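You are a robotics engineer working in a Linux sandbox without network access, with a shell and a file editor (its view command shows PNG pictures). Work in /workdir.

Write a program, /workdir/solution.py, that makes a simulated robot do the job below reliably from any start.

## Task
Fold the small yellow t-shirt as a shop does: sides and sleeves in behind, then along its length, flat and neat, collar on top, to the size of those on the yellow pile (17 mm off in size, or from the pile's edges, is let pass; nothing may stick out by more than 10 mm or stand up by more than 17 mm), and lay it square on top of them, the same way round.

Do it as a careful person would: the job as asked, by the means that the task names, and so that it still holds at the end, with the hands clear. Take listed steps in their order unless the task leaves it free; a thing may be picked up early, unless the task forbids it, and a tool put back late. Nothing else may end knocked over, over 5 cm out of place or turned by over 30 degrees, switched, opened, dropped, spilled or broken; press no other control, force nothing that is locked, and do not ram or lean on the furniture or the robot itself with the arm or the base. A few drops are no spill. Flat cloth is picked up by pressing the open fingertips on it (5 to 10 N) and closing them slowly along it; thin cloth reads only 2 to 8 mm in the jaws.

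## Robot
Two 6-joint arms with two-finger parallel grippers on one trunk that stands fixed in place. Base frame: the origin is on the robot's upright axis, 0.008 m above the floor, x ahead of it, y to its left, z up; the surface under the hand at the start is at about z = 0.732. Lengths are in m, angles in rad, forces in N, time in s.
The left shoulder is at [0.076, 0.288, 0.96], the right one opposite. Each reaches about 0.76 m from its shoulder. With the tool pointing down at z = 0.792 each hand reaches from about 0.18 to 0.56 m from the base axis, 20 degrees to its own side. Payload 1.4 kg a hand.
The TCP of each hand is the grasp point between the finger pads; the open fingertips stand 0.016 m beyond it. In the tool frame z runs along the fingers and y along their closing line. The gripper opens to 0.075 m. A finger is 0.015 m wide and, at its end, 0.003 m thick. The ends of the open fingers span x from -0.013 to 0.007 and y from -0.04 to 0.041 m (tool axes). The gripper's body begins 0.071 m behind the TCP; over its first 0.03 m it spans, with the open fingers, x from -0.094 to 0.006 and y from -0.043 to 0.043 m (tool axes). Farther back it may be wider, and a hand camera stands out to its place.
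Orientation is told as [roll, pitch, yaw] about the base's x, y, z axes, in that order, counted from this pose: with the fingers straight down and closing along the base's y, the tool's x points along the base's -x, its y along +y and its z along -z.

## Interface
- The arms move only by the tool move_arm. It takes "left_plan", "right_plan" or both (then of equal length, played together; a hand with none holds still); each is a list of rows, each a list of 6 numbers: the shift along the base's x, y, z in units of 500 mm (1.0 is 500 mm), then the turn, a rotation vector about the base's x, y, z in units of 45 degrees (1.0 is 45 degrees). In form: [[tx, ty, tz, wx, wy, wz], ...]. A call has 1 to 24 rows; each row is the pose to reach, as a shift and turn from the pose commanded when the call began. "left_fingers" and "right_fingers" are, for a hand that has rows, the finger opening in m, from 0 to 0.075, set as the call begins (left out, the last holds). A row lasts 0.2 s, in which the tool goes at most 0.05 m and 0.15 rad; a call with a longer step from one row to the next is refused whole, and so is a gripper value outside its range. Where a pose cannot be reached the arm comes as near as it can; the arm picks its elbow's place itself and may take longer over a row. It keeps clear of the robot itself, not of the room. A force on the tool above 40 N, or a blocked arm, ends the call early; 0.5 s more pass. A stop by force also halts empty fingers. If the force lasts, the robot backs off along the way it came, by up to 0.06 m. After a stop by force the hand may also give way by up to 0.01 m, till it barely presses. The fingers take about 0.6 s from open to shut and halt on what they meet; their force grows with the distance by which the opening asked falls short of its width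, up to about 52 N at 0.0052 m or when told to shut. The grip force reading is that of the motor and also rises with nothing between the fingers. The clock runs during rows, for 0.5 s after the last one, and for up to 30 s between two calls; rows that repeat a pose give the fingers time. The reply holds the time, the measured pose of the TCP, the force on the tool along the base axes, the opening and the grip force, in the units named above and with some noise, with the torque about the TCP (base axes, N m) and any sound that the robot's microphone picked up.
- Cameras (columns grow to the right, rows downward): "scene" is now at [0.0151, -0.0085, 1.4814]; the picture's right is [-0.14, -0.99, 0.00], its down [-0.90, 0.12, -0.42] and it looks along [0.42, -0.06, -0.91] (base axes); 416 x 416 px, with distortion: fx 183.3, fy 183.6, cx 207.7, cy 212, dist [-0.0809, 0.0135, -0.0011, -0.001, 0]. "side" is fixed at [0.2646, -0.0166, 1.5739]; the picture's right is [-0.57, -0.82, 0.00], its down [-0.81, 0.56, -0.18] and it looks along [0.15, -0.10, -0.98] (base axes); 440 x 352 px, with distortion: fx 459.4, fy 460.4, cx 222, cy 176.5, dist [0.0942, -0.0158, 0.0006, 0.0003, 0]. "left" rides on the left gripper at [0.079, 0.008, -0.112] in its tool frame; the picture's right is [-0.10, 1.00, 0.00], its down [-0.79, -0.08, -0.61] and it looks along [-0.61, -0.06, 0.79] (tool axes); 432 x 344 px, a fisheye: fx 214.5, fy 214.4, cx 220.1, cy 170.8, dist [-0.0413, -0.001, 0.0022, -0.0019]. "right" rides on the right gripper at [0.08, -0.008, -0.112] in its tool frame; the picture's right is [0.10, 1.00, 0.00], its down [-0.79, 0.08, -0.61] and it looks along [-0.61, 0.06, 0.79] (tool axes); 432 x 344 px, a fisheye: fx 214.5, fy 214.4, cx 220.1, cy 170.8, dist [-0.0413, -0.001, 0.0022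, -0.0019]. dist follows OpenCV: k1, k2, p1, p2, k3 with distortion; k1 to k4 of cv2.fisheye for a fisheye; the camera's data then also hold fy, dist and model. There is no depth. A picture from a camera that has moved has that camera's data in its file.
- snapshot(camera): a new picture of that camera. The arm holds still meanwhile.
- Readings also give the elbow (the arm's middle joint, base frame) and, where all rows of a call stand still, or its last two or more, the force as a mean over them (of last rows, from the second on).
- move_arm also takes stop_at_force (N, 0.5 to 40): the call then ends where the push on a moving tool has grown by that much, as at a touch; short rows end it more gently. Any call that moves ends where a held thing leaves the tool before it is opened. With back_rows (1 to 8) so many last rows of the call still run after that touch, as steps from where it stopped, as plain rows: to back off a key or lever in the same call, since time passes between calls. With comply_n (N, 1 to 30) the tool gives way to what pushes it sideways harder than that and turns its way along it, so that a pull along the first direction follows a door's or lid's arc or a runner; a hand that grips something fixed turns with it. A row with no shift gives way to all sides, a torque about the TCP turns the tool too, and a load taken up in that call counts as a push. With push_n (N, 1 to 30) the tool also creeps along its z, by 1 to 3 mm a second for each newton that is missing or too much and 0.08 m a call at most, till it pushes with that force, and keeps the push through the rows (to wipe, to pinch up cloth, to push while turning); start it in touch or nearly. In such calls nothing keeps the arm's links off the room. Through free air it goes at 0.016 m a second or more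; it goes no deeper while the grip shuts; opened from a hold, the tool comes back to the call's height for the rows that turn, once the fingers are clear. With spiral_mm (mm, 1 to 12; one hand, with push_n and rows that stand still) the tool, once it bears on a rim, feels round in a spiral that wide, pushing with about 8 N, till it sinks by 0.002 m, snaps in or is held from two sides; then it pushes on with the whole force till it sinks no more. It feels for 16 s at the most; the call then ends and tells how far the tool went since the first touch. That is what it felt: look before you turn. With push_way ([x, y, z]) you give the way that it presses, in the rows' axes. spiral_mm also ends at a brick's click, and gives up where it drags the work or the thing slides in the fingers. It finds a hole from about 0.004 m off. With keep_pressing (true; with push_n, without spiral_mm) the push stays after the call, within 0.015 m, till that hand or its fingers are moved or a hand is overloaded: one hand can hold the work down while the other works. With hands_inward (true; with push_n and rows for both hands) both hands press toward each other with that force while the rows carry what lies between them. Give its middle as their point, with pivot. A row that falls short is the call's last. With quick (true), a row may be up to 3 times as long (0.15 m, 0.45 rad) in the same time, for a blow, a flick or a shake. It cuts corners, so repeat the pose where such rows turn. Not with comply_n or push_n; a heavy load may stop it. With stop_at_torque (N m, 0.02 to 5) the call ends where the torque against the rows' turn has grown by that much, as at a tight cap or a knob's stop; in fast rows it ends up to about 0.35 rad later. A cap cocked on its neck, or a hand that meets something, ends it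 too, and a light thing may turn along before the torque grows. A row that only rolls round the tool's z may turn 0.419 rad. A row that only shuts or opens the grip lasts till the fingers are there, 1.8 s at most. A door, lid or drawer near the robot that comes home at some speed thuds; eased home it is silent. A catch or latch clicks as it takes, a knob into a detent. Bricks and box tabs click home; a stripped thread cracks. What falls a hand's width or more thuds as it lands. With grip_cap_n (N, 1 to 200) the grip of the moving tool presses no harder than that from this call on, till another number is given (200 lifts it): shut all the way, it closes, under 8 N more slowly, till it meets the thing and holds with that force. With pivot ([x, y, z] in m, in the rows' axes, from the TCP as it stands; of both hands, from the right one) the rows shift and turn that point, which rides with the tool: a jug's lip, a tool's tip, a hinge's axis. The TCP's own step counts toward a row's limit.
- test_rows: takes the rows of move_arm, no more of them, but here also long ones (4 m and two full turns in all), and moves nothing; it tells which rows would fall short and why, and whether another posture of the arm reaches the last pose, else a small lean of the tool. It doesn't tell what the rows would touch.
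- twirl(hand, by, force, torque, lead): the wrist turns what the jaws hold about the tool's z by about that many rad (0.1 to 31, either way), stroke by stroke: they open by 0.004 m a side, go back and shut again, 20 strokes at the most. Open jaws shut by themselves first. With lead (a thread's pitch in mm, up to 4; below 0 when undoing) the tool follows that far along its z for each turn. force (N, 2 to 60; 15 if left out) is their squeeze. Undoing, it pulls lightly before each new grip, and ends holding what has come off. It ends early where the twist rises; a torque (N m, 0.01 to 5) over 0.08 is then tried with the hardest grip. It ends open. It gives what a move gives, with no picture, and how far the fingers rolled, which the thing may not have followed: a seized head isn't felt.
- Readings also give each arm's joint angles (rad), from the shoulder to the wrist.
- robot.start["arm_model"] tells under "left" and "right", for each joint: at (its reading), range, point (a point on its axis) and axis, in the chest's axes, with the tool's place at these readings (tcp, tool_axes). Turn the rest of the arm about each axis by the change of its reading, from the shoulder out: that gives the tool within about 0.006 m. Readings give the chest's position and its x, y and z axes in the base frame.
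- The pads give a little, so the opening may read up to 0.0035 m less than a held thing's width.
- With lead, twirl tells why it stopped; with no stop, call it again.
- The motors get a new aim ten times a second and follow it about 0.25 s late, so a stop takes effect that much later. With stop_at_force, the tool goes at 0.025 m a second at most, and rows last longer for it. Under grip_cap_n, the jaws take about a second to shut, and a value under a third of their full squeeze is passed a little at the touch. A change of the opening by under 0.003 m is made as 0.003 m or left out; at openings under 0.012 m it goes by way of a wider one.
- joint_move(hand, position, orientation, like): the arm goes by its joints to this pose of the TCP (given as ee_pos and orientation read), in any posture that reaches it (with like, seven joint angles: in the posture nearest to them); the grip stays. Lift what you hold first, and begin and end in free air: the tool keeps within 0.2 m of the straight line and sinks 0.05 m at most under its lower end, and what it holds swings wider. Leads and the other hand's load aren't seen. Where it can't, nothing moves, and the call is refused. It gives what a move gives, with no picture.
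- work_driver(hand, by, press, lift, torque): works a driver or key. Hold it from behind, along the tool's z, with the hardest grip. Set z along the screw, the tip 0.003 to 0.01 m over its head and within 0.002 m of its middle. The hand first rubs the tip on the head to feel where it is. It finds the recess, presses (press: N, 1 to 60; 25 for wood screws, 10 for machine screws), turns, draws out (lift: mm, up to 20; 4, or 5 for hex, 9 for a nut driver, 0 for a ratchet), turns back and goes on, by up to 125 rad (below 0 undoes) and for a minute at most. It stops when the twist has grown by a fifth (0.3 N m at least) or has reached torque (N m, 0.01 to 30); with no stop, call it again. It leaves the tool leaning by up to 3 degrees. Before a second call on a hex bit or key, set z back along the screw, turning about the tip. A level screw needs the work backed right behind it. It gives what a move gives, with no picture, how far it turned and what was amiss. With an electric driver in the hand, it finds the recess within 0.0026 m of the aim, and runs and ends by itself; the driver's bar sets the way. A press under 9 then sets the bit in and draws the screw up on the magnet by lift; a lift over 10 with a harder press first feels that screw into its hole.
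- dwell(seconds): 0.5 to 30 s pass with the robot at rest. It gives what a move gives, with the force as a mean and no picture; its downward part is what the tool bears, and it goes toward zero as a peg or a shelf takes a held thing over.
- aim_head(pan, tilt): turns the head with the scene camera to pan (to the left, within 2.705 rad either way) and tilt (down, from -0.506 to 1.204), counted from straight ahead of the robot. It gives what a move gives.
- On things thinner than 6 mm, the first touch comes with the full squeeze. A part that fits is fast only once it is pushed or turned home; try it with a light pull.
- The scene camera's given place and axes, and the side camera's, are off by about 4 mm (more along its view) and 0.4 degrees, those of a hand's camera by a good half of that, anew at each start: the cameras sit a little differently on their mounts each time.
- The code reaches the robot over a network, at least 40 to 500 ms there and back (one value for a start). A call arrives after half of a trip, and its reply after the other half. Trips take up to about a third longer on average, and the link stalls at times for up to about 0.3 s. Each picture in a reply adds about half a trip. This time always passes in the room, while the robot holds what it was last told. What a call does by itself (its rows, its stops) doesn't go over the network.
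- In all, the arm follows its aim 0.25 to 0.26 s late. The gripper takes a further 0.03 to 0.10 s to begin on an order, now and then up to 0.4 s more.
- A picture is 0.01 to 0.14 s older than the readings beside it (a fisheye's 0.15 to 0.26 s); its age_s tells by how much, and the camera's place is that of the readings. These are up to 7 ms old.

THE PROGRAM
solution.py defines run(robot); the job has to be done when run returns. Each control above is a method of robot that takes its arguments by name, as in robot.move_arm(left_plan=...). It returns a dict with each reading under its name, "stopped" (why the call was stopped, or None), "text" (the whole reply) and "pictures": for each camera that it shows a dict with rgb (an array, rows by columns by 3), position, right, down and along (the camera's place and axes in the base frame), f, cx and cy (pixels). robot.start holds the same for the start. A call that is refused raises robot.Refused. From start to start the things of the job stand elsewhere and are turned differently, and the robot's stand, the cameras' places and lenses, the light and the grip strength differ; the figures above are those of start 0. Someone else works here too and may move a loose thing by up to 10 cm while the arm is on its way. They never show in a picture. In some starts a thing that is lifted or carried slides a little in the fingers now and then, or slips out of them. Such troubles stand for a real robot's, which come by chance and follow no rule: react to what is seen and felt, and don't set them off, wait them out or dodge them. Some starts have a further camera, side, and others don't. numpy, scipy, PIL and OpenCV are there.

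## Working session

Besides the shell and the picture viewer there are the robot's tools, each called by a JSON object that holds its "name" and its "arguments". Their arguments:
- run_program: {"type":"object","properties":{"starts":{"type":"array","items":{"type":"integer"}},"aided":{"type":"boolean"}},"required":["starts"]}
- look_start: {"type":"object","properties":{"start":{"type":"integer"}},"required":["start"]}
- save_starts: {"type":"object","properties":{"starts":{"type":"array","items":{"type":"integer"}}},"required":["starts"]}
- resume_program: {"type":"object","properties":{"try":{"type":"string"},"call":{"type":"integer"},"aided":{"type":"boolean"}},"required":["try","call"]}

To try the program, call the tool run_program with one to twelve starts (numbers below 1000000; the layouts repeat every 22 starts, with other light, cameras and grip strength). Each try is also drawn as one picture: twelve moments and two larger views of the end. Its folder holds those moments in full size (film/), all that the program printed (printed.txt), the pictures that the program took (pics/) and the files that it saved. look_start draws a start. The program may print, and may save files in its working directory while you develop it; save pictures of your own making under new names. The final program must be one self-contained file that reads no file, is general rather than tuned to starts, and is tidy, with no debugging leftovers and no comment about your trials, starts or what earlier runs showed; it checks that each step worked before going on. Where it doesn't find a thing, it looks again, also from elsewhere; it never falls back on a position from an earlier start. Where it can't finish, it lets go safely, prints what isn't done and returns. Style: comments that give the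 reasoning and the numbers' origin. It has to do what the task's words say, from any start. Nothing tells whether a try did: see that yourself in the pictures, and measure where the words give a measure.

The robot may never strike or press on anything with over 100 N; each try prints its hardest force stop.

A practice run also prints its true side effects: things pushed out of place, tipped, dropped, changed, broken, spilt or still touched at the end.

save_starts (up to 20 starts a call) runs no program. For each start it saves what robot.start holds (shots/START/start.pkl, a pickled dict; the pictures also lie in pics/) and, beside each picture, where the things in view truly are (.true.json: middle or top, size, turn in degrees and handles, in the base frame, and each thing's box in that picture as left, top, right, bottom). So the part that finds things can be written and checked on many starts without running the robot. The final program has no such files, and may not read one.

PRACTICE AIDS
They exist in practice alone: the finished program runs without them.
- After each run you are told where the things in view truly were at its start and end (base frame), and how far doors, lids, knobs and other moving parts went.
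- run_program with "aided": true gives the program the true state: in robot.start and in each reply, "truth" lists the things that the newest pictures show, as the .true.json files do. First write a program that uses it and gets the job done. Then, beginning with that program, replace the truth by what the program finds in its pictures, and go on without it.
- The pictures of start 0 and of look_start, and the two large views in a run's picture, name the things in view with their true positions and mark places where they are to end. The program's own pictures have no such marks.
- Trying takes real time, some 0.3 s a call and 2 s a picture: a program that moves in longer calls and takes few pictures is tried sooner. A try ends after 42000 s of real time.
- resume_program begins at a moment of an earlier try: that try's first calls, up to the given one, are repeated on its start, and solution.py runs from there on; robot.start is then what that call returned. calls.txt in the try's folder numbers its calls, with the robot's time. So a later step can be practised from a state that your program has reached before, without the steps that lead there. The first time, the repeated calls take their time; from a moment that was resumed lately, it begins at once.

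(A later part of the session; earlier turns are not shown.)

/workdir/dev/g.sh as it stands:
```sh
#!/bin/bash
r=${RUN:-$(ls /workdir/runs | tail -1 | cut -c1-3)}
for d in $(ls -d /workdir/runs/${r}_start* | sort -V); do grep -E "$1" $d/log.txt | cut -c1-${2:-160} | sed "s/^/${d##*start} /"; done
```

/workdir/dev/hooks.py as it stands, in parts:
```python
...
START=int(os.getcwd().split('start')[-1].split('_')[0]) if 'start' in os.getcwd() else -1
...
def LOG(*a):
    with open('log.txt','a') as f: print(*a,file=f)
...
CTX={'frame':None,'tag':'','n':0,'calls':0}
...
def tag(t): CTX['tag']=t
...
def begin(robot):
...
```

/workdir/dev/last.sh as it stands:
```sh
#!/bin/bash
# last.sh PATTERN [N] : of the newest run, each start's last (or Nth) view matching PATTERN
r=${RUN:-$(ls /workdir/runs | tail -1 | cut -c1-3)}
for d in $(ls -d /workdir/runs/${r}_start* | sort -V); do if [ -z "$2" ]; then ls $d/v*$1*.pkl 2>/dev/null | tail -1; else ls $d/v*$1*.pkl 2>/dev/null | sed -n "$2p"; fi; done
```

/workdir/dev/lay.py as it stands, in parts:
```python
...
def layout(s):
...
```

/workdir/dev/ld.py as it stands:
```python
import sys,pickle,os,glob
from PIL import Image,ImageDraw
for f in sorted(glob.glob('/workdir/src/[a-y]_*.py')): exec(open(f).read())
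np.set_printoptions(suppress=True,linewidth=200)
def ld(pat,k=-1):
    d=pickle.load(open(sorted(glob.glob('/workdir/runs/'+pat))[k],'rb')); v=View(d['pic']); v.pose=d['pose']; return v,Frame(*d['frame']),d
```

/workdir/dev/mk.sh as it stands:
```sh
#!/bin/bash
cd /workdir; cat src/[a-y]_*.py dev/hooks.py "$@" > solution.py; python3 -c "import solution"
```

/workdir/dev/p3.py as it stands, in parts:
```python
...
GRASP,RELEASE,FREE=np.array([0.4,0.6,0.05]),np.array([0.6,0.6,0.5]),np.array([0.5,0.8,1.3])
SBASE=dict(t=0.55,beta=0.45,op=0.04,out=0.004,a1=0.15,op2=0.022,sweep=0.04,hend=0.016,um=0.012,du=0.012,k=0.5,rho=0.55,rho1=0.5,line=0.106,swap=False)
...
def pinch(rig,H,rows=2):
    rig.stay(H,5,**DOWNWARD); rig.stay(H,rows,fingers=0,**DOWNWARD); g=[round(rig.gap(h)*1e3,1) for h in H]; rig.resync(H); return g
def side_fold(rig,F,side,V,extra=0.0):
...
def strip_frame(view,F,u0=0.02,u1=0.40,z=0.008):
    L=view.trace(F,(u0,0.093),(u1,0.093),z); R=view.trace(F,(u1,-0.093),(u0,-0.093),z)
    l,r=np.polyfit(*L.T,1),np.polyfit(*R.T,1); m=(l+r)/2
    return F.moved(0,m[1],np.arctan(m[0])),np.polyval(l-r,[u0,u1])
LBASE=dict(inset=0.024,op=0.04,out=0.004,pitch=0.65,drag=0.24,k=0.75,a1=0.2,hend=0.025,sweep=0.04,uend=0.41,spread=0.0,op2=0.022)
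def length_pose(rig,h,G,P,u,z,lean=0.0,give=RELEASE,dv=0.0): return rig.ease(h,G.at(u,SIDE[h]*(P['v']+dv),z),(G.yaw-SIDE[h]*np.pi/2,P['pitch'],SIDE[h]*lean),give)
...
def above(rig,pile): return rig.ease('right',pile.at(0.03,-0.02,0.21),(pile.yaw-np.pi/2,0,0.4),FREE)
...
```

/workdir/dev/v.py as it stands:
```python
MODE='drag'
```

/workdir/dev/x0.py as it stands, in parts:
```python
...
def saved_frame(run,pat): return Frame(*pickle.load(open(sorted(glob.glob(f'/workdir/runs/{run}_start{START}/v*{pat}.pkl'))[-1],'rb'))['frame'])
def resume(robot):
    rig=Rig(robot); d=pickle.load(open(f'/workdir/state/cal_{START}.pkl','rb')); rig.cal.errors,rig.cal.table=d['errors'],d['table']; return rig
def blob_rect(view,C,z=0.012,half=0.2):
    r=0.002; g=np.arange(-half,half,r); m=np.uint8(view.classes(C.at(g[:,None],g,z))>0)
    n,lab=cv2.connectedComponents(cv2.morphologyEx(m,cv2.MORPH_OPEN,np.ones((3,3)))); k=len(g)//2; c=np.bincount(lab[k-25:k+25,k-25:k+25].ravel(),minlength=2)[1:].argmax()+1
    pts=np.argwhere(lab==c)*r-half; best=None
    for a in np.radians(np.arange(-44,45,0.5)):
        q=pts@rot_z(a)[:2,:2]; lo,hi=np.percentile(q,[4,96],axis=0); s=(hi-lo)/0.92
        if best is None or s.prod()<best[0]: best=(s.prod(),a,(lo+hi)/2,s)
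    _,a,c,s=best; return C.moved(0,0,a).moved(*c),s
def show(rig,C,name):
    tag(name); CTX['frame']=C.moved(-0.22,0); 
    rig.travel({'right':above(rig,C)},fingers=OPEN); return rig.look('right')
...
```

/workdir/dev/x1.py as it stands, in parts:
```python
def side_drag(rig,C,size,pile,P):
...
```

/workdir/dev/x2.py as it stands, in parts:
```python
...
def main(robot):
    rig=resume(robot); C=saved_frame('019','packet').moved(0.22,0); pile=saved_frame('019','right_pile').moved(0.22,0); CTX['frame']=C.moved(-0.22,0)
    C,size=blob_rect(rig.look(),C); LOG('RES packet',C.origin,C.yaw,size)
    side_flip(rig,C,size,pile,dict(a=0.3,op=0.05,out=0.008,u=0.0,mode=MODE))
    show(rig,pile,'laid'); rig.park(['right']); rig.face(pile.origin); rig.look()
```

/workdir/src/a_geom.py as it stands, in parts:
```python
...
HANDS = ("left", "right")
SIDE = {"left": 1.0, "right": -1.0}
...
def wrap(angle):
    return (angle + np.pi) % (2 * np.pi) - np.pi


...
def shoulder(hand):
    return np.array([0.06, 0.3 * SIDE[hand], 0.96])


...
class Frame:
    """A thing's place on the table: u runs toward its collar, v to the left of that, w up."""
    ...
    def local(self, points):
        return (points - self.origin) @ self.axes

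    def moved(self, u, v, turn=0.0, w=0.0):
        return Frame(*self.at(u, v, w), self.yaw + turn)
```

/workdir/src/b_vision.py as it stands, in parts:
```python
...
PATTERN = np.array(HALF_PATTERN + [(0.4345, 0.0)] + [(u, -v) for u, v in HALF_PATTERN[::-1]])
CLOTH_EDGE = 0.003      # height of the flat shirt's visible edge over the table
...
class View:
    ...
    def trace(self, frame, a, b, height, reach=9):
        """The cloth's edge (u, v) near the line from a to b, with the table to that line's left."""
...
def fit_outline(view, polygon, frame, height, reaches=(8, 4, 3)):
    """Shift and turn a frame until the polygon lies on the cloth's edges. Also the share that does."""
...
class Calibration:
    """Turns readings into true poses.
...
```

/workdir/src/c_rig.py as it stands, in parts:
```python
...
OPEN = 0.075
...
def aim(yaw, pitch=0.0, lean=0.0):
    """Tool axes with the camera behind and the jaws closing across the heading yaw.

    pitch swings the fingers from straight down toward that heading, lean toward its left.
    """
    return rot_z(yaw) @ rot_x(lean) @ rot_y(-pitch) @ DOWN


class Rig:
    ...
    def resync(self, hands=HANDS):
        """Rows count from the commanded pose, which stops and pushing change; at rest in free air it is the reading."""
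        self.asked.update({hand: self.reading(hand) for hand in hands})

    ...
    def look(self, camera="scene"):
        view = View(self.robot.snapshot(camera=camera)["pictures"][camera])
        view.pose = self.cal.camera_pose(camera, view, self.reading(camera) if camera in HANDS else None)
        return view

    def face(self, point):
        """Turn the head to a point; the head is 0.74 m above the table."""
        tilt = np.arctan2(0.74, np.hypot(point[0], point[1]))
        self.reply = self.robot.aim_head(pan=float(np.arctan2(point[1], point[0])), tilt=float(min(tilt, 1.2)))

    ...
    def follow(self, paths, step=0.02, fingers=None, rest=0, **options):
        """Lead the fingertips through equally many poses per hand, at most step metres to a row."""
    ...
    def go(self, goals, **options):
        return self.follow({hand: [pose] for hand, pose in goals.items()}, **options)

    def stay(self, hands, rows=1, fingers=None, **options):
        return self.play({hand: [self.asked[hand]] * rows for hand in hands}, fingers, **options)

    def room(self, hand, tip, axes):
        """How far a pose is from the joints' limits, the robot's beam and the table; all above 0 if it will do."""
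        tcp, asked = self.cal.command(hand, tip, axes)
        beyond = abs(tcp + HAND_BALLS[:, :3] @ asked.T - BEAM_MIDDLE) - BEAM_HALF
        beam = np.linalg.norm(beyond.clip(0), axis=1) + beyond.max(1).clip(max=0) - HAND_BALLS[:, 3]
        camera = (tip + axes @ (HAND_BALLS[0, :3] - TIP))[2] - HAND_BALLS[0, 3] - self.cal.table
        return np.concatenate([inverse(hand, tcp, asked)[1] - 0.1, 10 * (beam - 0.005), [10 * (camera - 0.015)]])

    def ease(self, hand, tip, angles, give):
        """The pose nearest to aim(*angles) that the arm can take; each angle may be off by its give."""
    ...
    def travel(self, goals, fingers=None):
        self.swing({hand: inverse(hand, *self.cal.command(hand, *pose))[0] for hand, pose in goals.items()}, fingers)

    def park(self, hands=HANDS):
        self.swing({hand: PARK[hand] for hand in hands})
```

View /tmp/a.png

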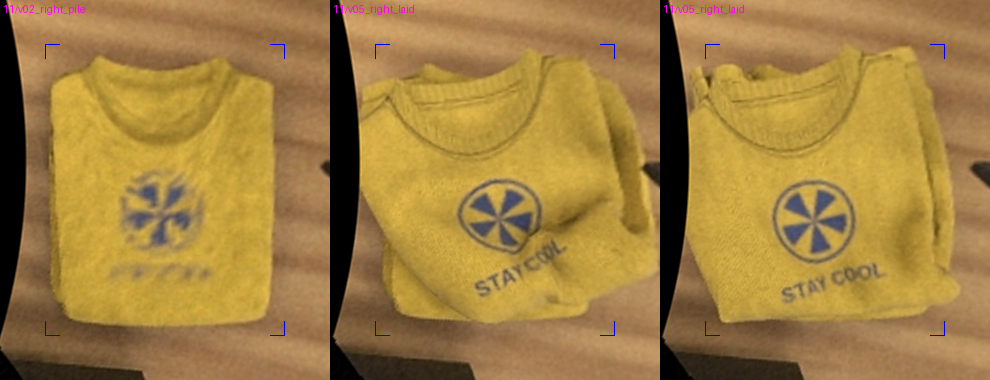

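```bash
cd /workdir && sed -i "s/dict(a=0.3,op=0.05,out=0.008,u=0.0,mode=MODE)/dict(a=0.03,op=0.055,out=0.008,u=0.0,mode=MODE)/" dev/x2.py && echo "MODE='hang'; DOWNWARD['push_n']=8" > dev/v.py; dev/mk.sh dev/p3.py dev/x0.py dev/x2.py dev/v.py
cat > dev/x3.py <<'EOF'
def flip2(rig,C,size,V={}):
    P=dict(LBASE,op=0.035,inset=0.018,hend=0.03,sweep=0.025,**V); H=HANDS; b=P['op']/2-0.006; P['v']=size[1]/2-P['inset']; F=C.moved(-size[0]/2,0)
    def both(*a,**k): return {h:length_pose(rig,h,F,P,*a,**k) for h in H}
    def path(l): return {h:[p[h] for p in l] for h in H}
    tag('fover'); rig.travel(both(b,0.09,dv=0.03),fingers=P['op']); rig.follow(path([both(b,0.04),both(b,0.014,give=GRASP)]))
    tag('fpress'); g=pinch(rig,H,3); LOG('RES fgap',g)
    tag('flift'); rig.go(both(b+0.005,0.04),step=0.015); rig.resync(H)
    L=size[0]-0.015; back=0.2
    up=[both(b+L*(1-np.cos(t))*0.4,L*np.sin(t)*1.15) for t in np.linspace(0.4,np.pi/2,5)]
    dn=[both(size[0]-back+L*np.cos(t),P['hend']*np.cos(t)+L*np.sin(t),0.2*np.cos(t)) for t in np.linspace(1.45,0,9)]
    tag('fup'); rig.follow(path(up+[both(size[0]-back-0.02,L*1.15)]),step=0.04); rig.look('right')
    tag('fdn'); rig.follow(path(dn),step=0.04); rig.look('right')
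    tag('fopen'); rig.stay(H,1,fingers=P['op2']); ue=size[0]-back+L
    rig.follow(path([both(ue+P['sweep'],P['hend']+z,0.2) for z in (0,0.03)]),step=0.012)
    tag('fpark'); rig.go(both(ue,0.11,0.2,dv=0.03),step=0.03); rig.park(H)
def twist(rig,C,goal,turn,push=4):
    h='right'; give=np.array([0.01,0.5,0.01]); mid=np.arctan2(*((C.origin+goal)/2-shoulder(h))[1::-1])
    def at(s,z): return rig.ease(h,C.origin+(goal-C.origin)*s+[0,0,z],(mid+turn*(s-0.5),0,0),give)
    tag('tover'); rig.travel({h:at(0,0.08)},fingers=OPEN); rig.go({h:at(0,0.02)}); D=dict(push_n=push,push_way=[0,0,-1])
    tag('tpress'); rig.stay([h],4,**D)
    tag('twist'); r=rig.follow({h:[at(s,0.02) for s in np.linspace(0,1,25)[1:]]},**D); rig.resync([h]); rig.go({h:at(1,0.08)}); rig.resync([h]); LOG('RES twist',r)
def main(robot):
    rig=resume(robot); C=saved_frame('019','packet').moved(0.22,0); pile=saved_frame('019','right_pile').moved(0.22,0); CTX['frame']=C.moved(-0.22,0)
    C,size=blob_rect(rig.look(),C); flip2(rig,C,size)
    C,size=blob_rect(rig.look(),C); LOG('RES flipped',C.origin,C.yaw,size); show(rig,C,'flipped')
    twist(rig,C,C.origin,np.pi); rig.park(['right'])
    C,size=blob_rect(rig.look(),C); LOG('RES twisted',C.origin,C.yaw,size); show(rig,C,'twisted')
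    side_drag(rig,C,size,pile,dict(a=0.3,op=0.05,out=0.008,h=0.06,u=0.0)); show(rig,pile,'laid')
EOF
```

```text
(no output)
```

{"name": "resume_program", "arguments": {"try": "019_start11", "call": 95, "aided": true}}

```text
start 11: the program ran to its end; ended at 194 s after 20 calls; force stops 0; side effects: none; picture: runs/023_start11/film.png
truly, at the start (base frame, m): small yellow t-shirt middle [0.441, -0.026, 0.735], its own corners (two of the hem, then the upper outer ends) [[0.208, -0.191, 0.735], [0.211, 0.142, 0.735], [0.558, 0.225, 0.736], [0.554, -0.279, 0.736]], the middle of its top edge [0.644, -0.028, 0.735], 100% lying open; folded yellow t-shirt middle [0.302, -0.443, 0.764], turned -85.0 degrees; folded yellow t-shirt middle [0.314, -0.433, 0.743], turned -88.0 degrees
truly, at the end (base frame, m): small yellow t-shirt middle [0.303, -0.436, 0.781], its own corners (two of the hem, then the upper outer ends) [[0.418, -0.385, 0.777], [0.41, -0.5, 0.778], [0.298, -0.4, 0.79], [0.35, -0.304, 0.744]], the middle of its top edge [0.392, -0.419, 0.792], 33% lying open; folded yellow t-shirt middle [0.302, -0.443, 0.764], turned -85.0 degrees; folded yellow t-shirt middle [0.314, -0.433, 0.743], turned -88.0 degrees
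```

```bash
cd /workdir; dev/g.sh "RES|truth|spress" 170; dev/mk.sh dev/p3.py dev/x0.py dev/x1.py dev/x3.py
```

```text
11    truth [[314, -63, 27], [310, 68, 26], [220, -65, 17], [226, 40, 20], [312, 0, 8]] top 43
11 RES packet [ 0.42293548 -0.03235484  0.72737126] 0.024287079597478462 [0.20918058 0.18434962]
11 spress   t=171.9 rt=35 r tip=[218.8  72.3   7.7] lag=[-1.  -0.3 -5.3] [-0.3  0.5 -0.5] F=[-3.7, -2.3, 9.2] gap=54.7 gf=0.0 m=0.11 
11 spress   t=173.8 rt=62 r tip=[215.6  69.5   5.9] lag=[-4.  -3.  -7.3] [-0.9  1.2 -0.2] F=[-3.6, -3.5, 10.0] gap=4.8 gf=55.7 m=0.12 
11 RES gap [4.8]
11    truth [[340, 48, 4], [322, -66, 5], [220, 44, 17], [280, 135, -29], [312, 17, 19]] top 52
```

{"name": "resume_program", "arguments": {"try": "019_start11", "call": 95, "aided": true}}

```text
start 11: the program ran to its end; ended at 247 s after 44 calls; force stops 0; side effects: none; picture: runs/024_start11/film.png
truly, at the start (base frame, m): small yellow t-shirt middle [0.441, -0.026, 0.735], its own corners (two of the hem, then the upper outer ends) [[0.208, -0.191, 0.735], [0.211, 0.142, 0.735], [0.558, 0.225, 0.736], [0.554, -0.279, 0.736]], the middle of its top edge [0.644, -0.028, 0.735], 100% lying open; folded yellow t-shirt middle [0.302, -0.443, 0.764], turned -85.0 degrees; folded yellow t-shirt middle [0.314, -0.433, 0.743], turned -88.0 degrees
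truly, at the end (base frame, m): small yellow t-shirt middle [0.295, -0.446, 0.786], its own corners (two of the hem, then the upper outer ends) [[0.377, -0.337, 0.748], [0.341, -0.533, 0.775], [0.319, -0.401, 0.78], [0.387, -0.413, 0.776]], the middle of its top edge [0.416, -0.469, 0.776], 33% lying open; folded yellow t-shirt middle [0.302, -0.443, 0.764], turned -85.0 degrees; folded yellow t-shirt middle [0.314, -0.433, 0.743], turned -88.0 degrees
```

```bash
cd /workdir; dev/g.sh "RES|truth|tpress|twist " 170; W=330 python3 dev/top.py runs/023_start11/v*right_laid.pkl runs/024_start11/v*right_{flipped,twisted,laid}.pkl
```

```text
11    truth [[314, -63, 27], [310, 68, 26], [220, -65, 17], [226, 40, 20], [312, 0, 8]] top 43
11 RES fgap [4.8, 2.6]
11    truth [[194, -110, 8], [246, 88, 8], [257, -52, 13], [194, -30, 7], [161, 23, 8]] top 59
11 RES flipped [ 0.47448273 -0.03959856  0.72737126] 0.08537360341728 [0.21889716 0.22368092]
11 tpress   t=204.0 rt=256 r tip=[219.   -3.2  13.1] lag=[-0.5 -3.6 -6.9] [ 0.9  0.2 -0.6] F=[-0.5, -0.1, 1.6] gap=74.6 gf=0.0 m=0.58 
11 twist    t=209.4 rt=326 r tip=[219.   -3.5   5.1] lag=[ -0.8  -3.3 -15. ] [-0.6 -0.6 -1.4] F=[1.2, 4.8, 9.2] gap=74.6 gf=0.0 m=0.59 
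11 twist    t=210.9 rt=338 r tip=[219.5  -1.3  73.3] lag=[-0.3 -1.2 -6.8] [-0.3  0.2  0.6] F=[-1.3, -1.0, -1.0] gap=74.6 gf=0.0 m=0.47 
11 RES twist None
11 twist    t=217.6 rt=341 r tip=[-189.5 -488.3  231.9] lag=[ 0.6 -0.3  1.6] [-0.3  0.1  0.4] F=[0.3, -1.5, 1.0] gap=74.6 gf=0.0 m=0.23 
11    truth [[318, 64, 8], [186, -103, 8], [237, 34, 12], [286, -10, 7], [296, -68, 8]] top 58
11 RES twisted [ 0.465785   -0.04177071  0.72737126] -0.3160521245414158 [0.20936538 0.22758411]
11 RES gap [8.0]
11    truth [[193, -114, 8], [166, -290, 30], [137, -184, 12], [202, -199, 7], [236, -247, 8]] top 74
```

View /tmp/a.png

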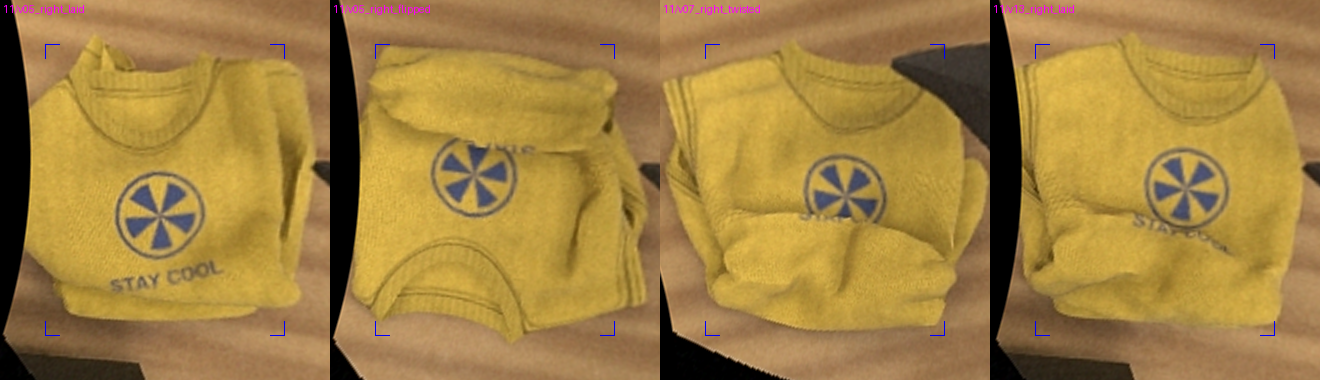

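```bash
cd /workdir && cat > dev/env.py <<'EOF'
exec(open('/workdir/dev/ld.py').read())
class R0(Rig):
    def __init__(s): s.cal=Calibration()
rig=R0()
for lean in (0.05,0.3):
  for head in (0.5,0.8,1.1,1.4):
    row=[]
    for y in (-0.2,-0.14,-0.07,0.0,0.07,0.14):
        best=0
        for x in np.arange(0.45,0.78,0.01):
            if any(rig.room('right',np.array([x,y,0.74]),aim(head,p,l)).min()>0 for p in (0.3,0.5,0.6,0.7,0.75) for l in (-lean,-lean/2,0,0.1)): best=x
        row.append(round(best,2))
    print(lean,head,row)
for head in (1.57,1.9,2.2):
    print(head,[ [round(x,2) for x in np.arange(0.15,0.6,0.01) if any(rig.room('right',np.array([x,y,0.76]),aim(head,p,l)).min()>0 for p in (0.5,0.65) for l in (0,0.2))][::1][slice(None,None,None)][0:1] for y in (-0.14,-0.07,0,0.07)])
EOF
python3 dev/env.py | sed 's/np.float64//g'; python3 dev/top.py $(RUN=019 dev/last.sh scene_park)
```

```text
0.05 0.5 [(0.7), (0.69), (0.67), (0.64), (0.6), (0.55)]
0.05 0.8 [(0.68), (0.68), (0.66), (0.64), (0.6), (0.54)]
0.05 1.1 [(0.66), (0.65), (0.64), (0.62), (0.59), (0.54)]
0.05 1.4 [(0.62), (0.62), (0.61), (0.59), (0.56), (0.52)]
0.3 0.5 [(0.72), (0.7), (0.68), (0.64), (0.6), (0.55)]
0.3 0.8 [(0.72), (0.71), (0.69), (0.66), (0.61), (0.55)]
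0.3 1.1 [(0.7), (0.7), (0.68), (0.66), (0.62), (0.56)]
0.3 1.4 [(0.68), (0.67), (0.66), (0.64), (0.61), (0.56)]
1.57 [[(0.2)], [(0.2)], [(0.2)], [(0.2)]]
1.9 [[(0.2)], [(0.2)], [(0.2)], [(0.2)]]
2.2 [[(0.2)], [(0.2)], [(0.2)], [(0.2)]]
```

View /tmp/a.png

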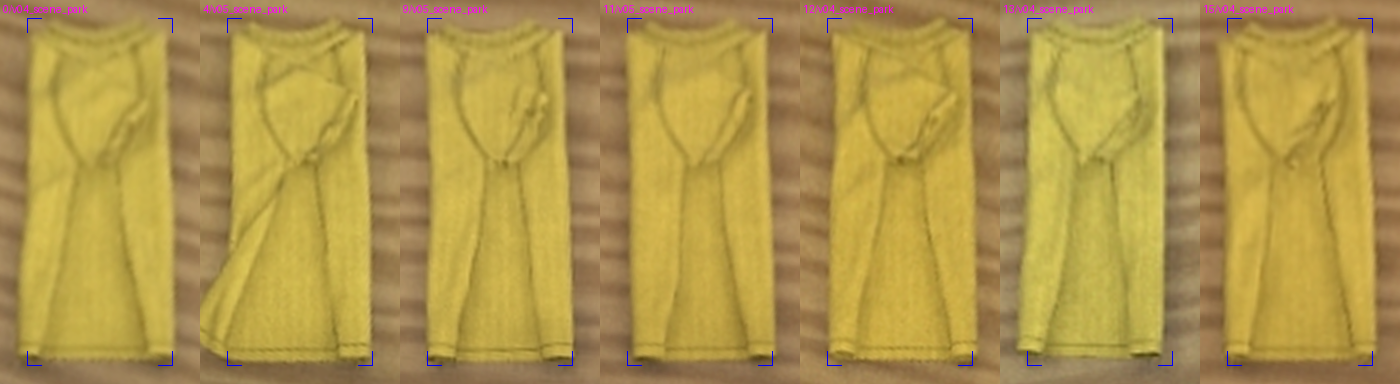

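```bash
cd /workdir && cat > dev/p4.py <<'EOF'
SBASE.update(t=0.7,du=0.014,um=0.010)
def between(A,B,s): return Frame(*(A.origin+(B.origin-A.origin)*s),A.yaw+(B.yaw-A.yaw)*s)
def shove(rig,A,B,spots,op,z,push=4,step=0.015):
    H=list(spots); D=dict(push_n=push,push_way=[0,0,-1]); n=2+int(abs(B.yaw-A.yaw)/0.12)
    def at(s,z,give=np.array([0.02,0.7,0.02])): F=between(A,B,s); return {h:rig.ease(h,F.at(u,v,z),(F.yaw+hd,p,0),give) for h,(u,v,hd,p) in spots.items()}
    path=[at(s,z) for s in np.linspace(0,1,n+1)]
    tag('tover'); rig.travel(at(0,0.08,FREE),fingers=op); rig.go(path[0])
    tag('tpress'); rig.stay(H,8,**D)
    tag('shove'); r=rig.follow({h:[p[h] for p in path[1:]] for h in H},step=step,rest=1,**D); rig.resync(H); tag('tup'); rig.go(at(1,0.08)); rig.resync(H); rig.park(H)
    if r: LOG('RES shove',r)
def measure_strip(view,F):
    G,w=strip_frame(view,F); G,w=strip_frame(view,G); e=view.trace(G,(0,-0.075),(0,0.075),0.006); G=G.moved(np.median(e[abs(e[:,1])>0.04,0]),0)
    far=view.trace(G,(0.435,0.025),(0.435,-0.025),0.006)
    LOG('RES strip',(w*1e3).round(),'moved',(F.local(G.origin)[:2]*1e3).round(),'%.1f'%np.degrees(G.yaw-F.yaw),'neck',np.median(far[:,0]).round(3)); CTX['frame']=G
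    return G,w
CBASE=dict(inset=0.02,op=0.04,out=0.004,h0=1.1,h1=1.9,pitch=0.65,k=0.35,a1=0.2,hend=0.028,sweep=0.03,uend=0.012,op2=0.022,step=0.045,a0=0.0,spread=0.0,slide=2)
def collar_fold(rig,G,w,V):
    P=dict(CBASE,**V); H=HANDS; b=P['op']/2-P['out']; v=w/2-P['inset']; u0=0.437-b*np.sin(P['h0']); d=(u0-P['uend'])/2
    def both(s,dz=0.0,du=0.0,give=RELEASE,dv=0.0):
        g=(1-np.cos(np.pi*s))/2
        return {h:rig.ease(h,G.at(u0-2*d*g+du,SIDE[h]*(v+dv+P['spread']*s),P['k']*d*np.sin(np.pi*s)+P['hend']*s+dz),(G.yaw-SIDE[h]*(P['h0']+(P['h1']-P['h0'])*min(1,2*s)),P['pitch'],SIDE[h]*(-P['a1']*s+P['a0']*(1-s))),give) for h in H}
    def path(l): return {h:[p[h] for p in l] for h in H}
    pl=[both(0,0.07,dv=0.02,give=FREE),both(0,0.012,give=np.array([0.3,0.3,0.05])),both(0.08,0.015)]; arc=path([both(s) for s in np.linspace(0.2,1,12)])
    away=path([both(1,z,-P['sweep']*np.sin(P['h1']),dv=-P['sweep']*np.cos(P['h1'])) for z in (0,0.03)])
    tag('cover'); rig.travel(pl[0],fingers=P['op']); r=rig.go(pl[1])
    tag('cpress'); g=pinch(rig,H,3)
    tag('clift'); rig.go(pl[2],step=0.015); rig.resync(H)
    tag('cend'); r=r or rig.follow(arc,step=P['step']); rig.look('right')
    tag('copen'); rig.stay(H,1,fingers=P['op2'])
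    tag('caway'); r=r or rig.follow(away,step=0.012)
    tag('cpark'); rig.go(both(1,0.1,0.04,FREE,0.03),step=0.03); rig.park(H)
    CTX['frame']=G.moved(0.315,0,np.pi); view=rig.look(); C,size=blob_rect(view,G.moved(0.1,0,np.pi))
    LOG('RES fold',V,'gap',g,'size',(size*1e3).round(),'at',(G.local(C.origin)[:2]*1e3).round(),r or ''); return C,size
DBASE=dict(a=0.3,op=0.05,out=0.008,h=0.05,u=0.0,vend=-0.073,push=4,gap=0.24,turn=1)
def side_drag(rig,C,size,pile,P):
    h='right'; a=P['a']; b=P['op']/2*np.cos(a)-P['out']; low=P['op']/2*np.sin(a); give=np.array([0.15,0.7,0.1]); v=-size[1]/2+b
    def at(F,v,z): return rig.ease(h,F.at(P['u'],v,z),(F.yaw,0,a),give)
    tag('sover'); rig.travel({h:at(C,v,0.09)},fingers=P['op']); rig.go({h:at(C,v,low+0.012)})
    tag('spress'); g=pinch(rig,[h],3)
    tag('slift'); rig.go({h:at(C,v,0.03)}); rig.resync([h]); CTX['frame']=pile.moved(-0.22,0)
    tag('son'); r=rig.follow({h:[at(pile,0.14,P['h']*0.5),at(pile,0.08,P['h']),at(pile,0.03,P['h']),at(pile,-0.04,0.025),at(pile,P['vend'],0.015)]},step=0.02); rig.look(h)
    tag('sopen'); rig.stay([h],1,fingers=0.03); rig.follow({h:[at(pile,P['vend']-0.03,0.015),at(pile,P['vend']-0.03,0.08)]},step=0.015); LOG('RES drag',g,r or '')
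def top_look(rig,C,name):
    tag(name); CTX['frame']=C.moved(-0.22,0); A=Frame(*C.origin,0.0)
    rig.travel({'right':rig.ease('right',A.at(0.02,0.02,0.21),(np.pi/2,0,-0.3),FREE) if C.origin[1]>-0.3 else above(rig,Frame(*C.origin,wrap(2*C.yaw)/2))},fingers=OPEN); return rig.look('right')
def get_pile(robot,rig,F):
    import sys; sys.path.insert(0,'/workdir/dev'); S,Pl=pickle.load(open('/workdir/state/lay.pkl','rb'))[START%22]; S=Frame(*S)
    return Frame(*F.at(*S.local(np.array(Pl[:3]))),Pl[3])
def main(robot):
    rig,F=begin(robot); V=VAR[START]; pile=get_pile(robot,rig,F)
    view=side_fold(rig,F,-1,V[0]); F2,share=fit_outline(view,PATTERN[:12],F,CLOTH_EDGE)
    view=side_fold(rig,F2,1,V[0],extra=0.006); G,w=measure_strip(view,F2); P=dict(CBASE,**V[1])
    if P['slide']:
        B=Frame(0.61,0,G.origin[2],G.yaw+P.get('dyaw',0)).moved(-0.42,0)
        shove(rig,G,B,{h:(0.16,SIDE[h]*0.062,-SIDE[h]*np.pi/2,0.65) for h in HANDS} if P['slide']==2 else {'right':(0.22,0,0.0,0.0)},OPEN,0.012); G,w=measure_strip(rig.look(),B)
    C,size=collar_fold(rig,G,w[1],V[1]); top_look(rig,C,'packet')
    D=dict(DBASE,**V[2]); B=pile.moved(0,D['gap']); B=Frame(*B.origin[:2],C.origin[2],C.yaw+D['turn']*((D['turn']*(B.yaw-C.yaw))%(2*np.pi)))
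    mid=np.arctan2(*((C.origin+B.origin)/2-shoulder('right'))[1::-1]); LOG('RES turn',round(B.yaw-C.yaw,2))
    shove(rig,C,B,{'right':(0,0,mid-(C.yaw+B.yaw)/2,0.0)},OPEN,0.015,D['push'])
    C,size=blob_rect(top_look(rig,B,'twisted'),B); C=Frame(*C.origin,wrap(C.yaw)); LOG('RES twisted',(B.local(C.origin)[:2]*1e3).round(),'%.1f'%np.degrees(wrap(C.yaw-B.yaw)),(size*1e3).round())
    side_drag(rig,C,size,pile,D); top_look(rig,pile,'laid'); rig.park(['right']); rig.face(pile.origin); rig.look()
EOF
sed -n 1,25p dev/lay.py
```

```text
import json,pickle,glob
exec(open('/workdir/src/a_geom.py').read()); exec(open('/workdir/src/b_vision.py').read()); exec(open('/workdir/src/c_rig.py').read())
def layout(s):
    th=[]
    for c in ('scene','side','right','left'):
        try: th+=json.load(open(f'/workdir/shots/{s}/pics/000_{c}.true.json'))['things']
        except FileNotFoundError: pass
    sh=[t for t in th if 'own_corners' in t][0]; ps=sorted([t for t in th if t['name'].startswith('folded')],key=lambda t:-t['centre'][2])
    c=np.array(sh['own_corners']); o=(c[0]+c[1])/2; d=np.array(sh['neck'])-o
    F=Frame(o[0],o[1],o[2]-0.003,np.arctan2(d[1],d[0])); p=ps[0] if ps else {6:dict(centre=[0.57,-0.26,0],foot_top_z=[0,0.776],yaw=-75),19:dict(centre=[0.341,-0.481,0],foot_top_z=[0,0.783],yaw=-123)}[s]
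    return F,Frame(p['centre'][0],p['centre'][1],p['foot_top_z'][1],wrap(np.radians(p['yaw']+90)))
if __name__=='__main__':
    from PIL import Image,ImageDraw
    ims=[]
    for s in range(22):
        F,P=layout(s); print(s,F.origin.round(3),round(np.degrees(F.yaw)),'pile',P.origin.round(3),round(np.degrees(P.yaw)),'in shirt',F.local(P.origin).round(2)[:2])
        v=View(pickle.load(open(f'/workdir/shots/{s}/start.pkl','rb'))['pictures']['scene']); r=0.005
        uv=v.project(Frame(0,0,F.origin[2],0).at(0.95-np.arange(190)[:,None]*r,0.7-np.arange(300)*r)).astype(np.float32)
        im=Image.fromarray(cv2.remap(v.lens['rgb'],uv[...,0],uv[...,1],cv2.INTER_LINEAR)); d=ImageDraw.Draw(im)
        px=lambda p:[((0.7-q[1])/r,(0.95-q[0])/r) for q in p]
        d.polygon(px(F.at(*PATTERN.T)),outline=(255,0,0)); d.polygon(px(P.at(np.array([-1,1,1,-1])*.114,np.array([1,1,-1,-1])*.095)),outline=(0,0,255))
        d.polygon(px(Frame(0.23,0,0,0).at(*PATTERN.T)),outline=(0,255,0)); d.text((3,3),str(s),fill=(255,0,255)); ims.append(im)
    M=Image.new('RGB',(1500,950))
    for k,i in enumerate(ims): M.paste(i,(k%5*300,k//5*190))
    M.save('/tmp/a.png')
```

```bash
cd /workdir && python3 - <<'EOF'
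import sys,pickle; sys.path.insert(0,'dev')
from lay import layout
pickle.dump([[(*f.origin,f.yaw) for f in layout(s)] for s in range(22)],open('state/lay.pkl','wb'))
EOF
cat > dev/v.py <<'EOF'
VAR={19:({},{},{}),
 41:({},dict(k=0.25),dict(push=2)),
 63:({},dict(k=0.5),dict(push=7)),
 85:({},dict(k=0.75),dict(a=0.05)),
 107:({},dict(h0=0.8,h1=2.2),dict(a=0.6,op=0.06)),
 129:({},dict(h0=1.35,h1=1.57),dict(turn=-1)),
 151:({},dict(op=0.03,slide=1),dict(turn=-1,h=0.035)),
 173:({},dict(op=0.055,sweep=0.04,slide=1),dict(op=0.035)),
 195:({},dict(inset=0.012,k=0.45),dict(h=0.07)),
 217:({},dict(inset=0.03,k=0.45),dict(u=0.015)),
 239:({},dict(a1=0.6,k=0.45),dict(a=0.8,op=0.07,out=0.004)),
 261:({},dict(h0=0.8,h1=1.8,slide=0,k=0.45),dict(u=-0.015))}
EOF
dev/mk.sh dev/p3.py dev/x0.py dev/p4.py dev/v.py
```

```text
(no output)
```

{"name": "run_program", "arguments": {"starts": [19,41,63,85,107,129,151,173,195,217,239,261], "aided": true}}

```text
start 19: the program ran to its end; ended at 185 s after 73 calls; force stops 0; side effects: none; picture: runs/025_start19/film.png
truly, at the start (base frame, m): small yellow t-shirt middle [0.449, -0.004, 0.744], its own corners (two of the hem, then the upper outer ends) [[0.207, -0.155, 0.743], [0.229, 0.178, 0.744], [0.58, 0.24, 0.744], [0.546, -0.263, 0.744]], the middle of its top edge [0.651, -0.017, 0.743], 100% lying open
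truly, at the end (base frame, m): small yellow t-shirt middle [0.325, -0.472, 0.796], its own corners (two of the hem, then the upper outer ends) [[0.493, -0.475, 0.781], [0.392, -0.584, 0.79], [0.378, -0.446, 0.791], [0.28, -0.518, 0.796]], the middle of its top edge [0.309, -0.537, 0.815], 30% lying open; folded yellow t-shirt middle [0.34, -0.485, 0.773], turned -122.0 degrees; folded yellow t-shirt middle [0.351, -0.478, 0.752], turned -126.0 degrees

start 41: the program ran to its end; ended at 167 s after 73 calls; force stops 0; side effects: none; picture: runs/025_start41/film.png
truly, at the start (base frame, m): small yellow t-shirt middle [0.449, -0.004, 0.751], its own corners (two of the hem, then the upper outer ends) [[0.207, -0.155, 0.75], [0.229, 0.178, 0.751], [0.58, 0.24, 0.751], [0.546, -0.263, 0.751]], the middle of its top edge [0.651, -0.017, 0.75], 100% lying open; folded yellow t-shirt middle [0.341, -0.481, 0.78], turned -123.0 degrees; folded yellow t-shirt middle [0.351, -0.478, 0.759], turned -126.0 degrees
truly, at the end (base frame, m): small yellow t-shirt middle [0.327, -0.466, 0.803], its own corners (two of the hem, then the upper outer ends) [[0.49, -0.504, 0.775], [0.407, -0.546, 0.803], [0.366, -0.424, 0.801], [0.286, -0.491, 0.803]], the middle of its top edge [0.331, -0.531, 0.821], 29% lying open; folded yellow t-shirt middle [0.341, -0.482, 0.78], turned -123.0 degrees; folded yellow t-shirt middle [0.351, -0.478, 0.759], turned -126.0 degrees

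start 63: the program ran to its end; ended at 155 s after 74 calls; force stops 0; side effects: none; picture: runs/025_start63/film.png
truly, at the start (base frame, m): small yellow t-shirt middle [0.449, -0.004, 0.745], its own corners (two of the hem, then the upper outer ends) [[0.207, -0.155, 0.744], [0.229, 0.178, 0.745], [0.58, 0.24, 0.745], [0.546, -0.263, 0.745]], the middle of its top edge [0.651, -0.017, 0.744], 100% lying open; folded yellow t-shirt middle [0.341, -0.481, 0.774], turned -123.0 degrees; folded yellow t-shirt middle [0.351, -0.478, 0.752], turned -126.0 degrees
truly, at the end (base frame, m): small yellow t-shirt middle [0.339, -0.478, 0.794], its own corners (two of the hem, then the upper outer ends) [[0.442, -0.477, 0.776], [0.376, -0.571, 0.789], [0.392, -0.443, 0.788], [0.339, -0.529, 0.801]], the middle of its top edge [0.431, -0.537, 0.786], 25% lying open; folded yellow t-shirt middle [0.316, -0.525, 0.774], turned -119.0 degrees; folded yellow t-shirt middle [0.349, -0.481, 0.752], turned -126.0 degrees

start 85: the program ran to its end; ended at 170 s after 73 calls; force stops 1, the hardest at 48 N; side effects: none; picture: runs/025_start85/film.png
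truly, at the start (base frame, m): small yellow t-shirt middle [0.449, -0.004, 0.741], its own corners (two of the hem, then the upper outer ends) [[0.207, -0.155, 0.741], [0.229, 0.178, 0.741], [0.58, 0.24, 0.742], [0.546, -0.263, 0.742]], the middle of its top edge [0.651, -0.017, 0.741], 100% lying open; folded yellow t-shirt middle [0.341, -0.481, 0.77], turned -123.0 degrees; folded yellow t-shirt middle [0.351, -0.478, 0.749], turned -126.0 degrees
truly, at the end (base frame, m): small yellow t-shirt middle [0.447, -0.294, 0.755], its own corners (two of the hem, then the upper outer ends) [[0.559, -0.356, 0.747], [0.459, -0.405, 0.745], [0.426, -0.287, 0.747], [0.412, -0.339, 0.758]], the middle of its top edge [0.409, -0.36, 0.776], 26% lying open; folded yellow t-shirt middle [0.361, -0.474, 0.77], turned -136.0 degrees; folded yellow t-shirt middle [0.369, -0.475, 0.749], turned -138.0 degrees

start 107: the program ran to its end; ended at 159 s after 72 calls; force stops 0; side effects: none; picture: runs/025_start107/film.png
truly, at the start (base frame, m): small yellow t-shirt middle [0.449, -0.004, 0.738], its own corners (two of the hem, then the upper outer ends) [[0.207, -0.155, 0.737], [0.229, 0.178, 0.737], [0.58, 0.24, 0.738], [0.546, -0.263, 0.738]], the middle of its top edge [0.651, -0.017, 0.737], 100% lying open; folded yellow t-shirt middle [0.341, -0.481, 0.766], turned -123.0 degrees; folded yellow t-shirt middle [0.351, -0.478, 0.745], turned -126.0 degrees
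truly, at the end (base frame, m): small yellow t-shirt middle [0.34, -0.479, 0.79], its own corners (two of the hem, then the upper outer ends) [[0.455, -0.418, 0.752], [0.377, -0.583, 0.783], [0.346, -0.45, 0.783], [0.315, -0.552, 0.795]], the middle of its top edge [0.422, -0.546, 0.785], 26% lying open; folded yellow t-shirt middle [0.333, -0.495, 0.766], turned -123.0 degrees; folded yellow t-shirt middle [0.351, -0.479, 0.745], turned -126.0 degrees

start 129: the program ran to its end; ended at 80 s after 33 calls; force stops 0; side effects: none; picture: runs/025_start129/film.png
truly, at the start (base frame, m): small yellow t-shirt middle [0.449, -0.004, 0.75], its own corners (two of the hem, then the upper outer ends) [[0.207, -0.155, 0.75], [0.229, 0.178, 0.75], [0.58, 0.24, 0.751], [0.546, -0.263, 0.75]], the middle of its top edge [0.651, -0.017, 0.75], 100% lying open; folded yellow t-shirt middle [0.341, -0.481, 0.779], turned -123.0 degrees; folded yellow t-shirt middle [0.351, -0.478, 0.758], turned -126.0 degrees
truly, at the end (base frame, m): small yellow t-shirt middle [0.422, 0.01, 0.755], its own corners (two of the hem, then the upper outer ends) [[0.194, -0.016, 0.755], [0.203, 0.086, 0.755], [0.516, -0.065, 0.772], [0.533, 0.041, 0.768]], the middle of its top edge [0.621, -0.018, 0.75], 50% lying open; folded yellow t-shirt middle [0.341, -0.481, 0.779], turned -123.0 degrees; folded yellow t-shirt middle [0.351, -0.478, 0.758], turned -126.0 degrees

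start 151: the program ran to its end; ended at 162 s after 74 calls; force stops 0; side effects: none; picture: runs/025_start151/film.png
truly, at the start (base frame, m): small yellow t-shirt middle [0.449, -0.004, 0.752], its own corners (two of the hem, then the upper outer ends) [[0.207, -0.155, 0.752], [0.229, 0.178, 0.752], [0.58, 0.24, 0.753], [0.546, -0.263, 0.752]], the middle of its top edge [0.651, -0.017, 0.751], 100% lying open; folded yellow t-shirt middle [0.341, -0.481, 0.781], turned -123.0 degrees; folded yellow t-shirt middle [0.351, -0.478, 0.76], turned -126.0 degrees
truly, at the end (base frame, m): small yellow t-shirt middle [0.351, -0.486, 0.802], its own corners (two of the hem, then the upper outer ends) [[0.371, -0.348, 0.758], [0.455, -0.414, 0.768], [0.315, -0.441, 0.802], [0.386, -0.519, 0.806]], the middle of its top edge [0.412, -0.434, 0.797], 29% lying open; folded yellow t-shirt middle [0.341, -0.481, 0.781], turned -123.0 degrees; folded yellow t-shirt middle [0.351, -0.478, 0.76], turned -126.0 degrees

start 173: the program ran to its end; ended at 174 s after 74 calls; force stops 0; side effects: none; picture: runs/025_start173/film.png
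truly, at the start (base frame, m): small yellow t-shirt middle [0.449, -0.004, 0.739], its own corners (two of the hem, then the upper outer ends) [[0.207, -0.155, 0.739], [0.229, 0.178, 0.739], [0.58, 0.24, 0.74], [0.546, -0.263, 0.74]], the middle of its top edge [0.651, -0.017, 0.739], 100% lying open; folded yellow t-shirt middle [0.341, -0.481, 0.768], turned -123.0 degrees; folded yellow t-shirt middle [0.351, -0.478, 0.747], turned -126.0 degrees
truly, at the end (base frame, m): small yellow t-shirt middle [0.335, -0.468, 0.79], its own corners (two of the hem, then the upper outer ends) [[0.491, -0.482, 0.765], [0.393, -0.563, 0.789], [0.386, -0.437, 0.786], [0.307, -0.509, 0.791]], the middle of its top edge [0.336, -0.531, 0.819], 28% lying open; folded yellow t-shirt middle [0.341, -0.481, 0.768], turned -123.0 degrees; folded yellow t-shirt middle [0.351, -0.478, 0.747], turned -126.0 degrees

start 195: the program ran to its end; ended at 83 s after 33 calls; force stops 0; side effects: none; picture: runs/025_start195/film.png
truly, at the start (base frame, m): small yellow t-shirt middle [0.449, -0.004, 0.737], its own corners (two of the hem, then the upper outer ends) [[0.207, -0.155, 0.737], [0.229, 0.178, 0.737], [0.58, 0.24, 0.738], [0.546, -0.263, 0.738]], the middle of its top edge [0.651, -0.017, 0.737], 100% lying open; folded yellow t-shirt middle [0.341, -0.481, 0.766], turned -123.0 degrees; folded yellow t-shirt middle [0.351, -0.478, 0.745], turned -126.0 degrees
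truly, at the end (base frame, m): small yellow t-shirt middle [0.424, 0.007, 0.743], its own corners (two of the hem, then the upper outer ends) [[0.197, -0.038, 0.742], [0.21, 0.091, 0.741], [0.525, -0.066, 0.759], [0.533, 0.026, 0.754]], the middle of its top edge [0.623, -0.011, 0.737], 50% lying open; folded yellow t-shirt middle [0.341, -0.481, 0.766], turned -123.0 degrees; folded yellow t-shirt middle [0.351, -0.478, 0.745], turned -126.0 degrees
  return _methods._mean(a, axis=axis, dtype=dtype,
  ret = ret.dtype.type(ret / rcount)
  r = _umath_linalg.det(a, signature=signature)

start 217: the program ran to its end; ended at 167 s after 73 calls; force stops 0; side effects: none; picture: runs/025_start217/film.png
truly, at the start (base frame, m): small yellow t-shirt middle [0.449, -0.004, 0.746], its own corners (two of the hem, then the upper outer ends) [[0.207, -0.155, 0.746], [0.229, 0.178, 0.746], [0.58, 0.24, 0.747], [0.546, -0.263, 0.747]], the middle of its top edge [0.651, -0.017, 0.746], 100% lying open; folded yellow t-shirt middle [0.341, -0.481, 0.775], turned -123.0 degrees; folded yellow t-shirt middle [0.351, -0.478, 0.754], turned -126.0 degrees
truly, at the end (base frame, m): small yellow t-shirt middle [0.335, -0.482, 0.799], its own corners (two of the hem, then the upper outer ends) [[0.476, -0.512, 0.784], [0.397, -0.586, 0.792], [0.393, -0.458, 0.799], [0.309, -0.524, 0.799]], the middle of its top edge [0.327, -0.542, 0.825], 29% lying open; folded yellow t-shirt middle [0.341, -0.483, 0.775], turned -123.0 degrees; folded yellow t-shirt middle [0.351, -0.478, 0.754], turned -126.0 degrees

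start 239: the program ran to its end; ended at 169 s after 73 calls; force stops 0; side effects: none; picture: runs/025_start239/film.png
truly, at the start (base frame, m): small yellow t-shirt middle [0.449, -0.004, 0.744], its own corners (two of the hem, then the upper outer ends) [[0.207, -0.155, 0.743], [0.229, 0.178, 0.744], [0.58, 0.24, 0.744], [0.546, -0.263, 0.744]], the middle of its top edge [0.651, -0.017, 0.743], 100% lying open; folded yellow t-shirt middle [0.341, -0.481, 0.773], turned -123.0 degrees; folded yellow t-shirt middle [0.351, -0.478, 0.751], turned -126.0 degrees
truly, at the end (base frame, m): small yellow t-shirt middle [0.38, -0.437, 0.787], its own corners (two of the hem, then the upper outer ends) [[0.499, -0.305, 0.749], [0.481, -0.405, 0.755], [0.425, -0.453, 0.784], [0.334, -0.518, 0.787]], the middle of its top edge [0.356, -0.541, 0.818], 28% lying open; folded yellow t-shirt middle [0.338, -0.489, 0.773], turned -121.0 degrees; folded yellow t-shirt middle [0.35, -0.48, 0.751], turned -125.0 degrees

start 261: the program ran to its end; ended at 167 s after 64 calls; force stops 0; side effects: none; picture: runs/025_start261/film.png
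truly, at the start (base frame, m): small yellow t-shirt middle [0.449, -0.004, 0.744], its own corners (two of the hem, then the upper outer ends) [[0.207, -0.155, 0.743], [0.229, 0.178, 0.743], [0.58, 0.24, 0.744], [0.546, -0.263, 0.744]], the middle of its top edge [0.651, -0.017, 0.743], 100% lying open; folded yellow t-shirt middle [0.341, -0.481, 0.772], turned -123.0 degrees; folded yellow t-shirt middle [0.351, -0.478, 0.751], turned -126.0 degrees
truly, at the end (base frame, m): small yellow t-shirt middle [0.34, -0.44, 0.786], its own corners (two of the hem, then the upper outer ends) [[0.516, -0.465, 0.746], [0.478, -0.506, 0.782], [0.333, -0.37, 0.8], [0.246, -0.42, 0.799]], the middle of its top edge [0.24, -0.325, 0.743], 37% lying open; folded yellow t-shirt middle [0.333, -0.495, 0.772], turned -122.0 degrees; folded yellow t-shirt middle [0.349, -0.481, 0.751], turned -126.0 degrees
```

```bash
cd /workdir; dev/g.sh "RES (FAIL|fold|shove|twisted|drag)" 150 | sed 's/{.*}//'; W=135 python3 dev/top.py $(dev/last.sh right_packet) / $(dev/last.sh right_twisted) / $(dev/last.sh right_laid)
```

```text
19 RES fold  gap [2.7, 0.0] size [218. 183.] at [88. 13.] 
19 RES twisted [ -0. -19.] -21.0 [220. 184.]
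19 RES drag [6.0] 
41 RES fold  gap [2.6, 0.0] size [225. 176.] at [80. 20.] 
41 RES twisted [ -0. -13.] -6.5 [240. 174.]
41 RES drag [6.6] 
63 RES fold  gap [2.7, 1.5] size [216. 172.] at [104.   1.] 
63 RES twisted [-1.  4.] -11.5 [212. 176.]
63 RES drag [4.7] 
85 RES fold  gap [2.5, 0.0] size [207. 187.] at [113.  10.] 
85 RES twisted [-21. -59.] -31.0 [199. 280.]
85 RES drag [0.0] 
107 RES fold  gap [2.2, 1.9] size [212. 180.] at [104.   4.] 
107 RES twisted [-2. -5.] 0.0 [209. 180.]
107 RES drag [7.0] 
129 RES FAIL Trouble("the right hand can't reach [ 0.17 -0.02  0.77]") | in run:757 in main:814 in collar_fold:782 in both:779 in ease:511
151 RES fold  gap [1.5, 0.0] size [219. 185.] at [89. 10.] 
151 RES twisted [-26.  22.] -44.0 [186. 225.]
151 RES drag [4.7] 
173 RES fold  gap [3.3, 0.0] size [214. 190.] at [89. 13.] left hand out of reach, approached as far as the arm ca
173 RES twisted [ -4. -18.] -15.0 [221. 186.]
173 RES drag [4.4] 
195 RES FAIL LinAlgError('SVD did not converge') | in run:757 in main:814 in collar_fold:781 in both:779 in ease:507 in room:495 in command:314 in rot_vec
217 RES fold  gap [2.3, 0.0] size [222. 179.] at [101.  13.] 
217 RES twisted [ -2. -14.] -19.0 [220. 178.]
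217 RES drag [5.7] 
239 RES fold  gap [2.8, 0.0] size [209. 183.] at [99. 13.] 
239 RES twisted [ -4. -10.] -13.0 [209. 181.]
239 RES drag [3.0] 
261 RES fold  gap [2.2, 1.5] size [289. 179.] at [156.   3.] stopped in row 4 (right hand): the held thing le
261 RES twisted [-32.  36.] -30.5 [337. 187.]
261 RES drag [5.6] 
```

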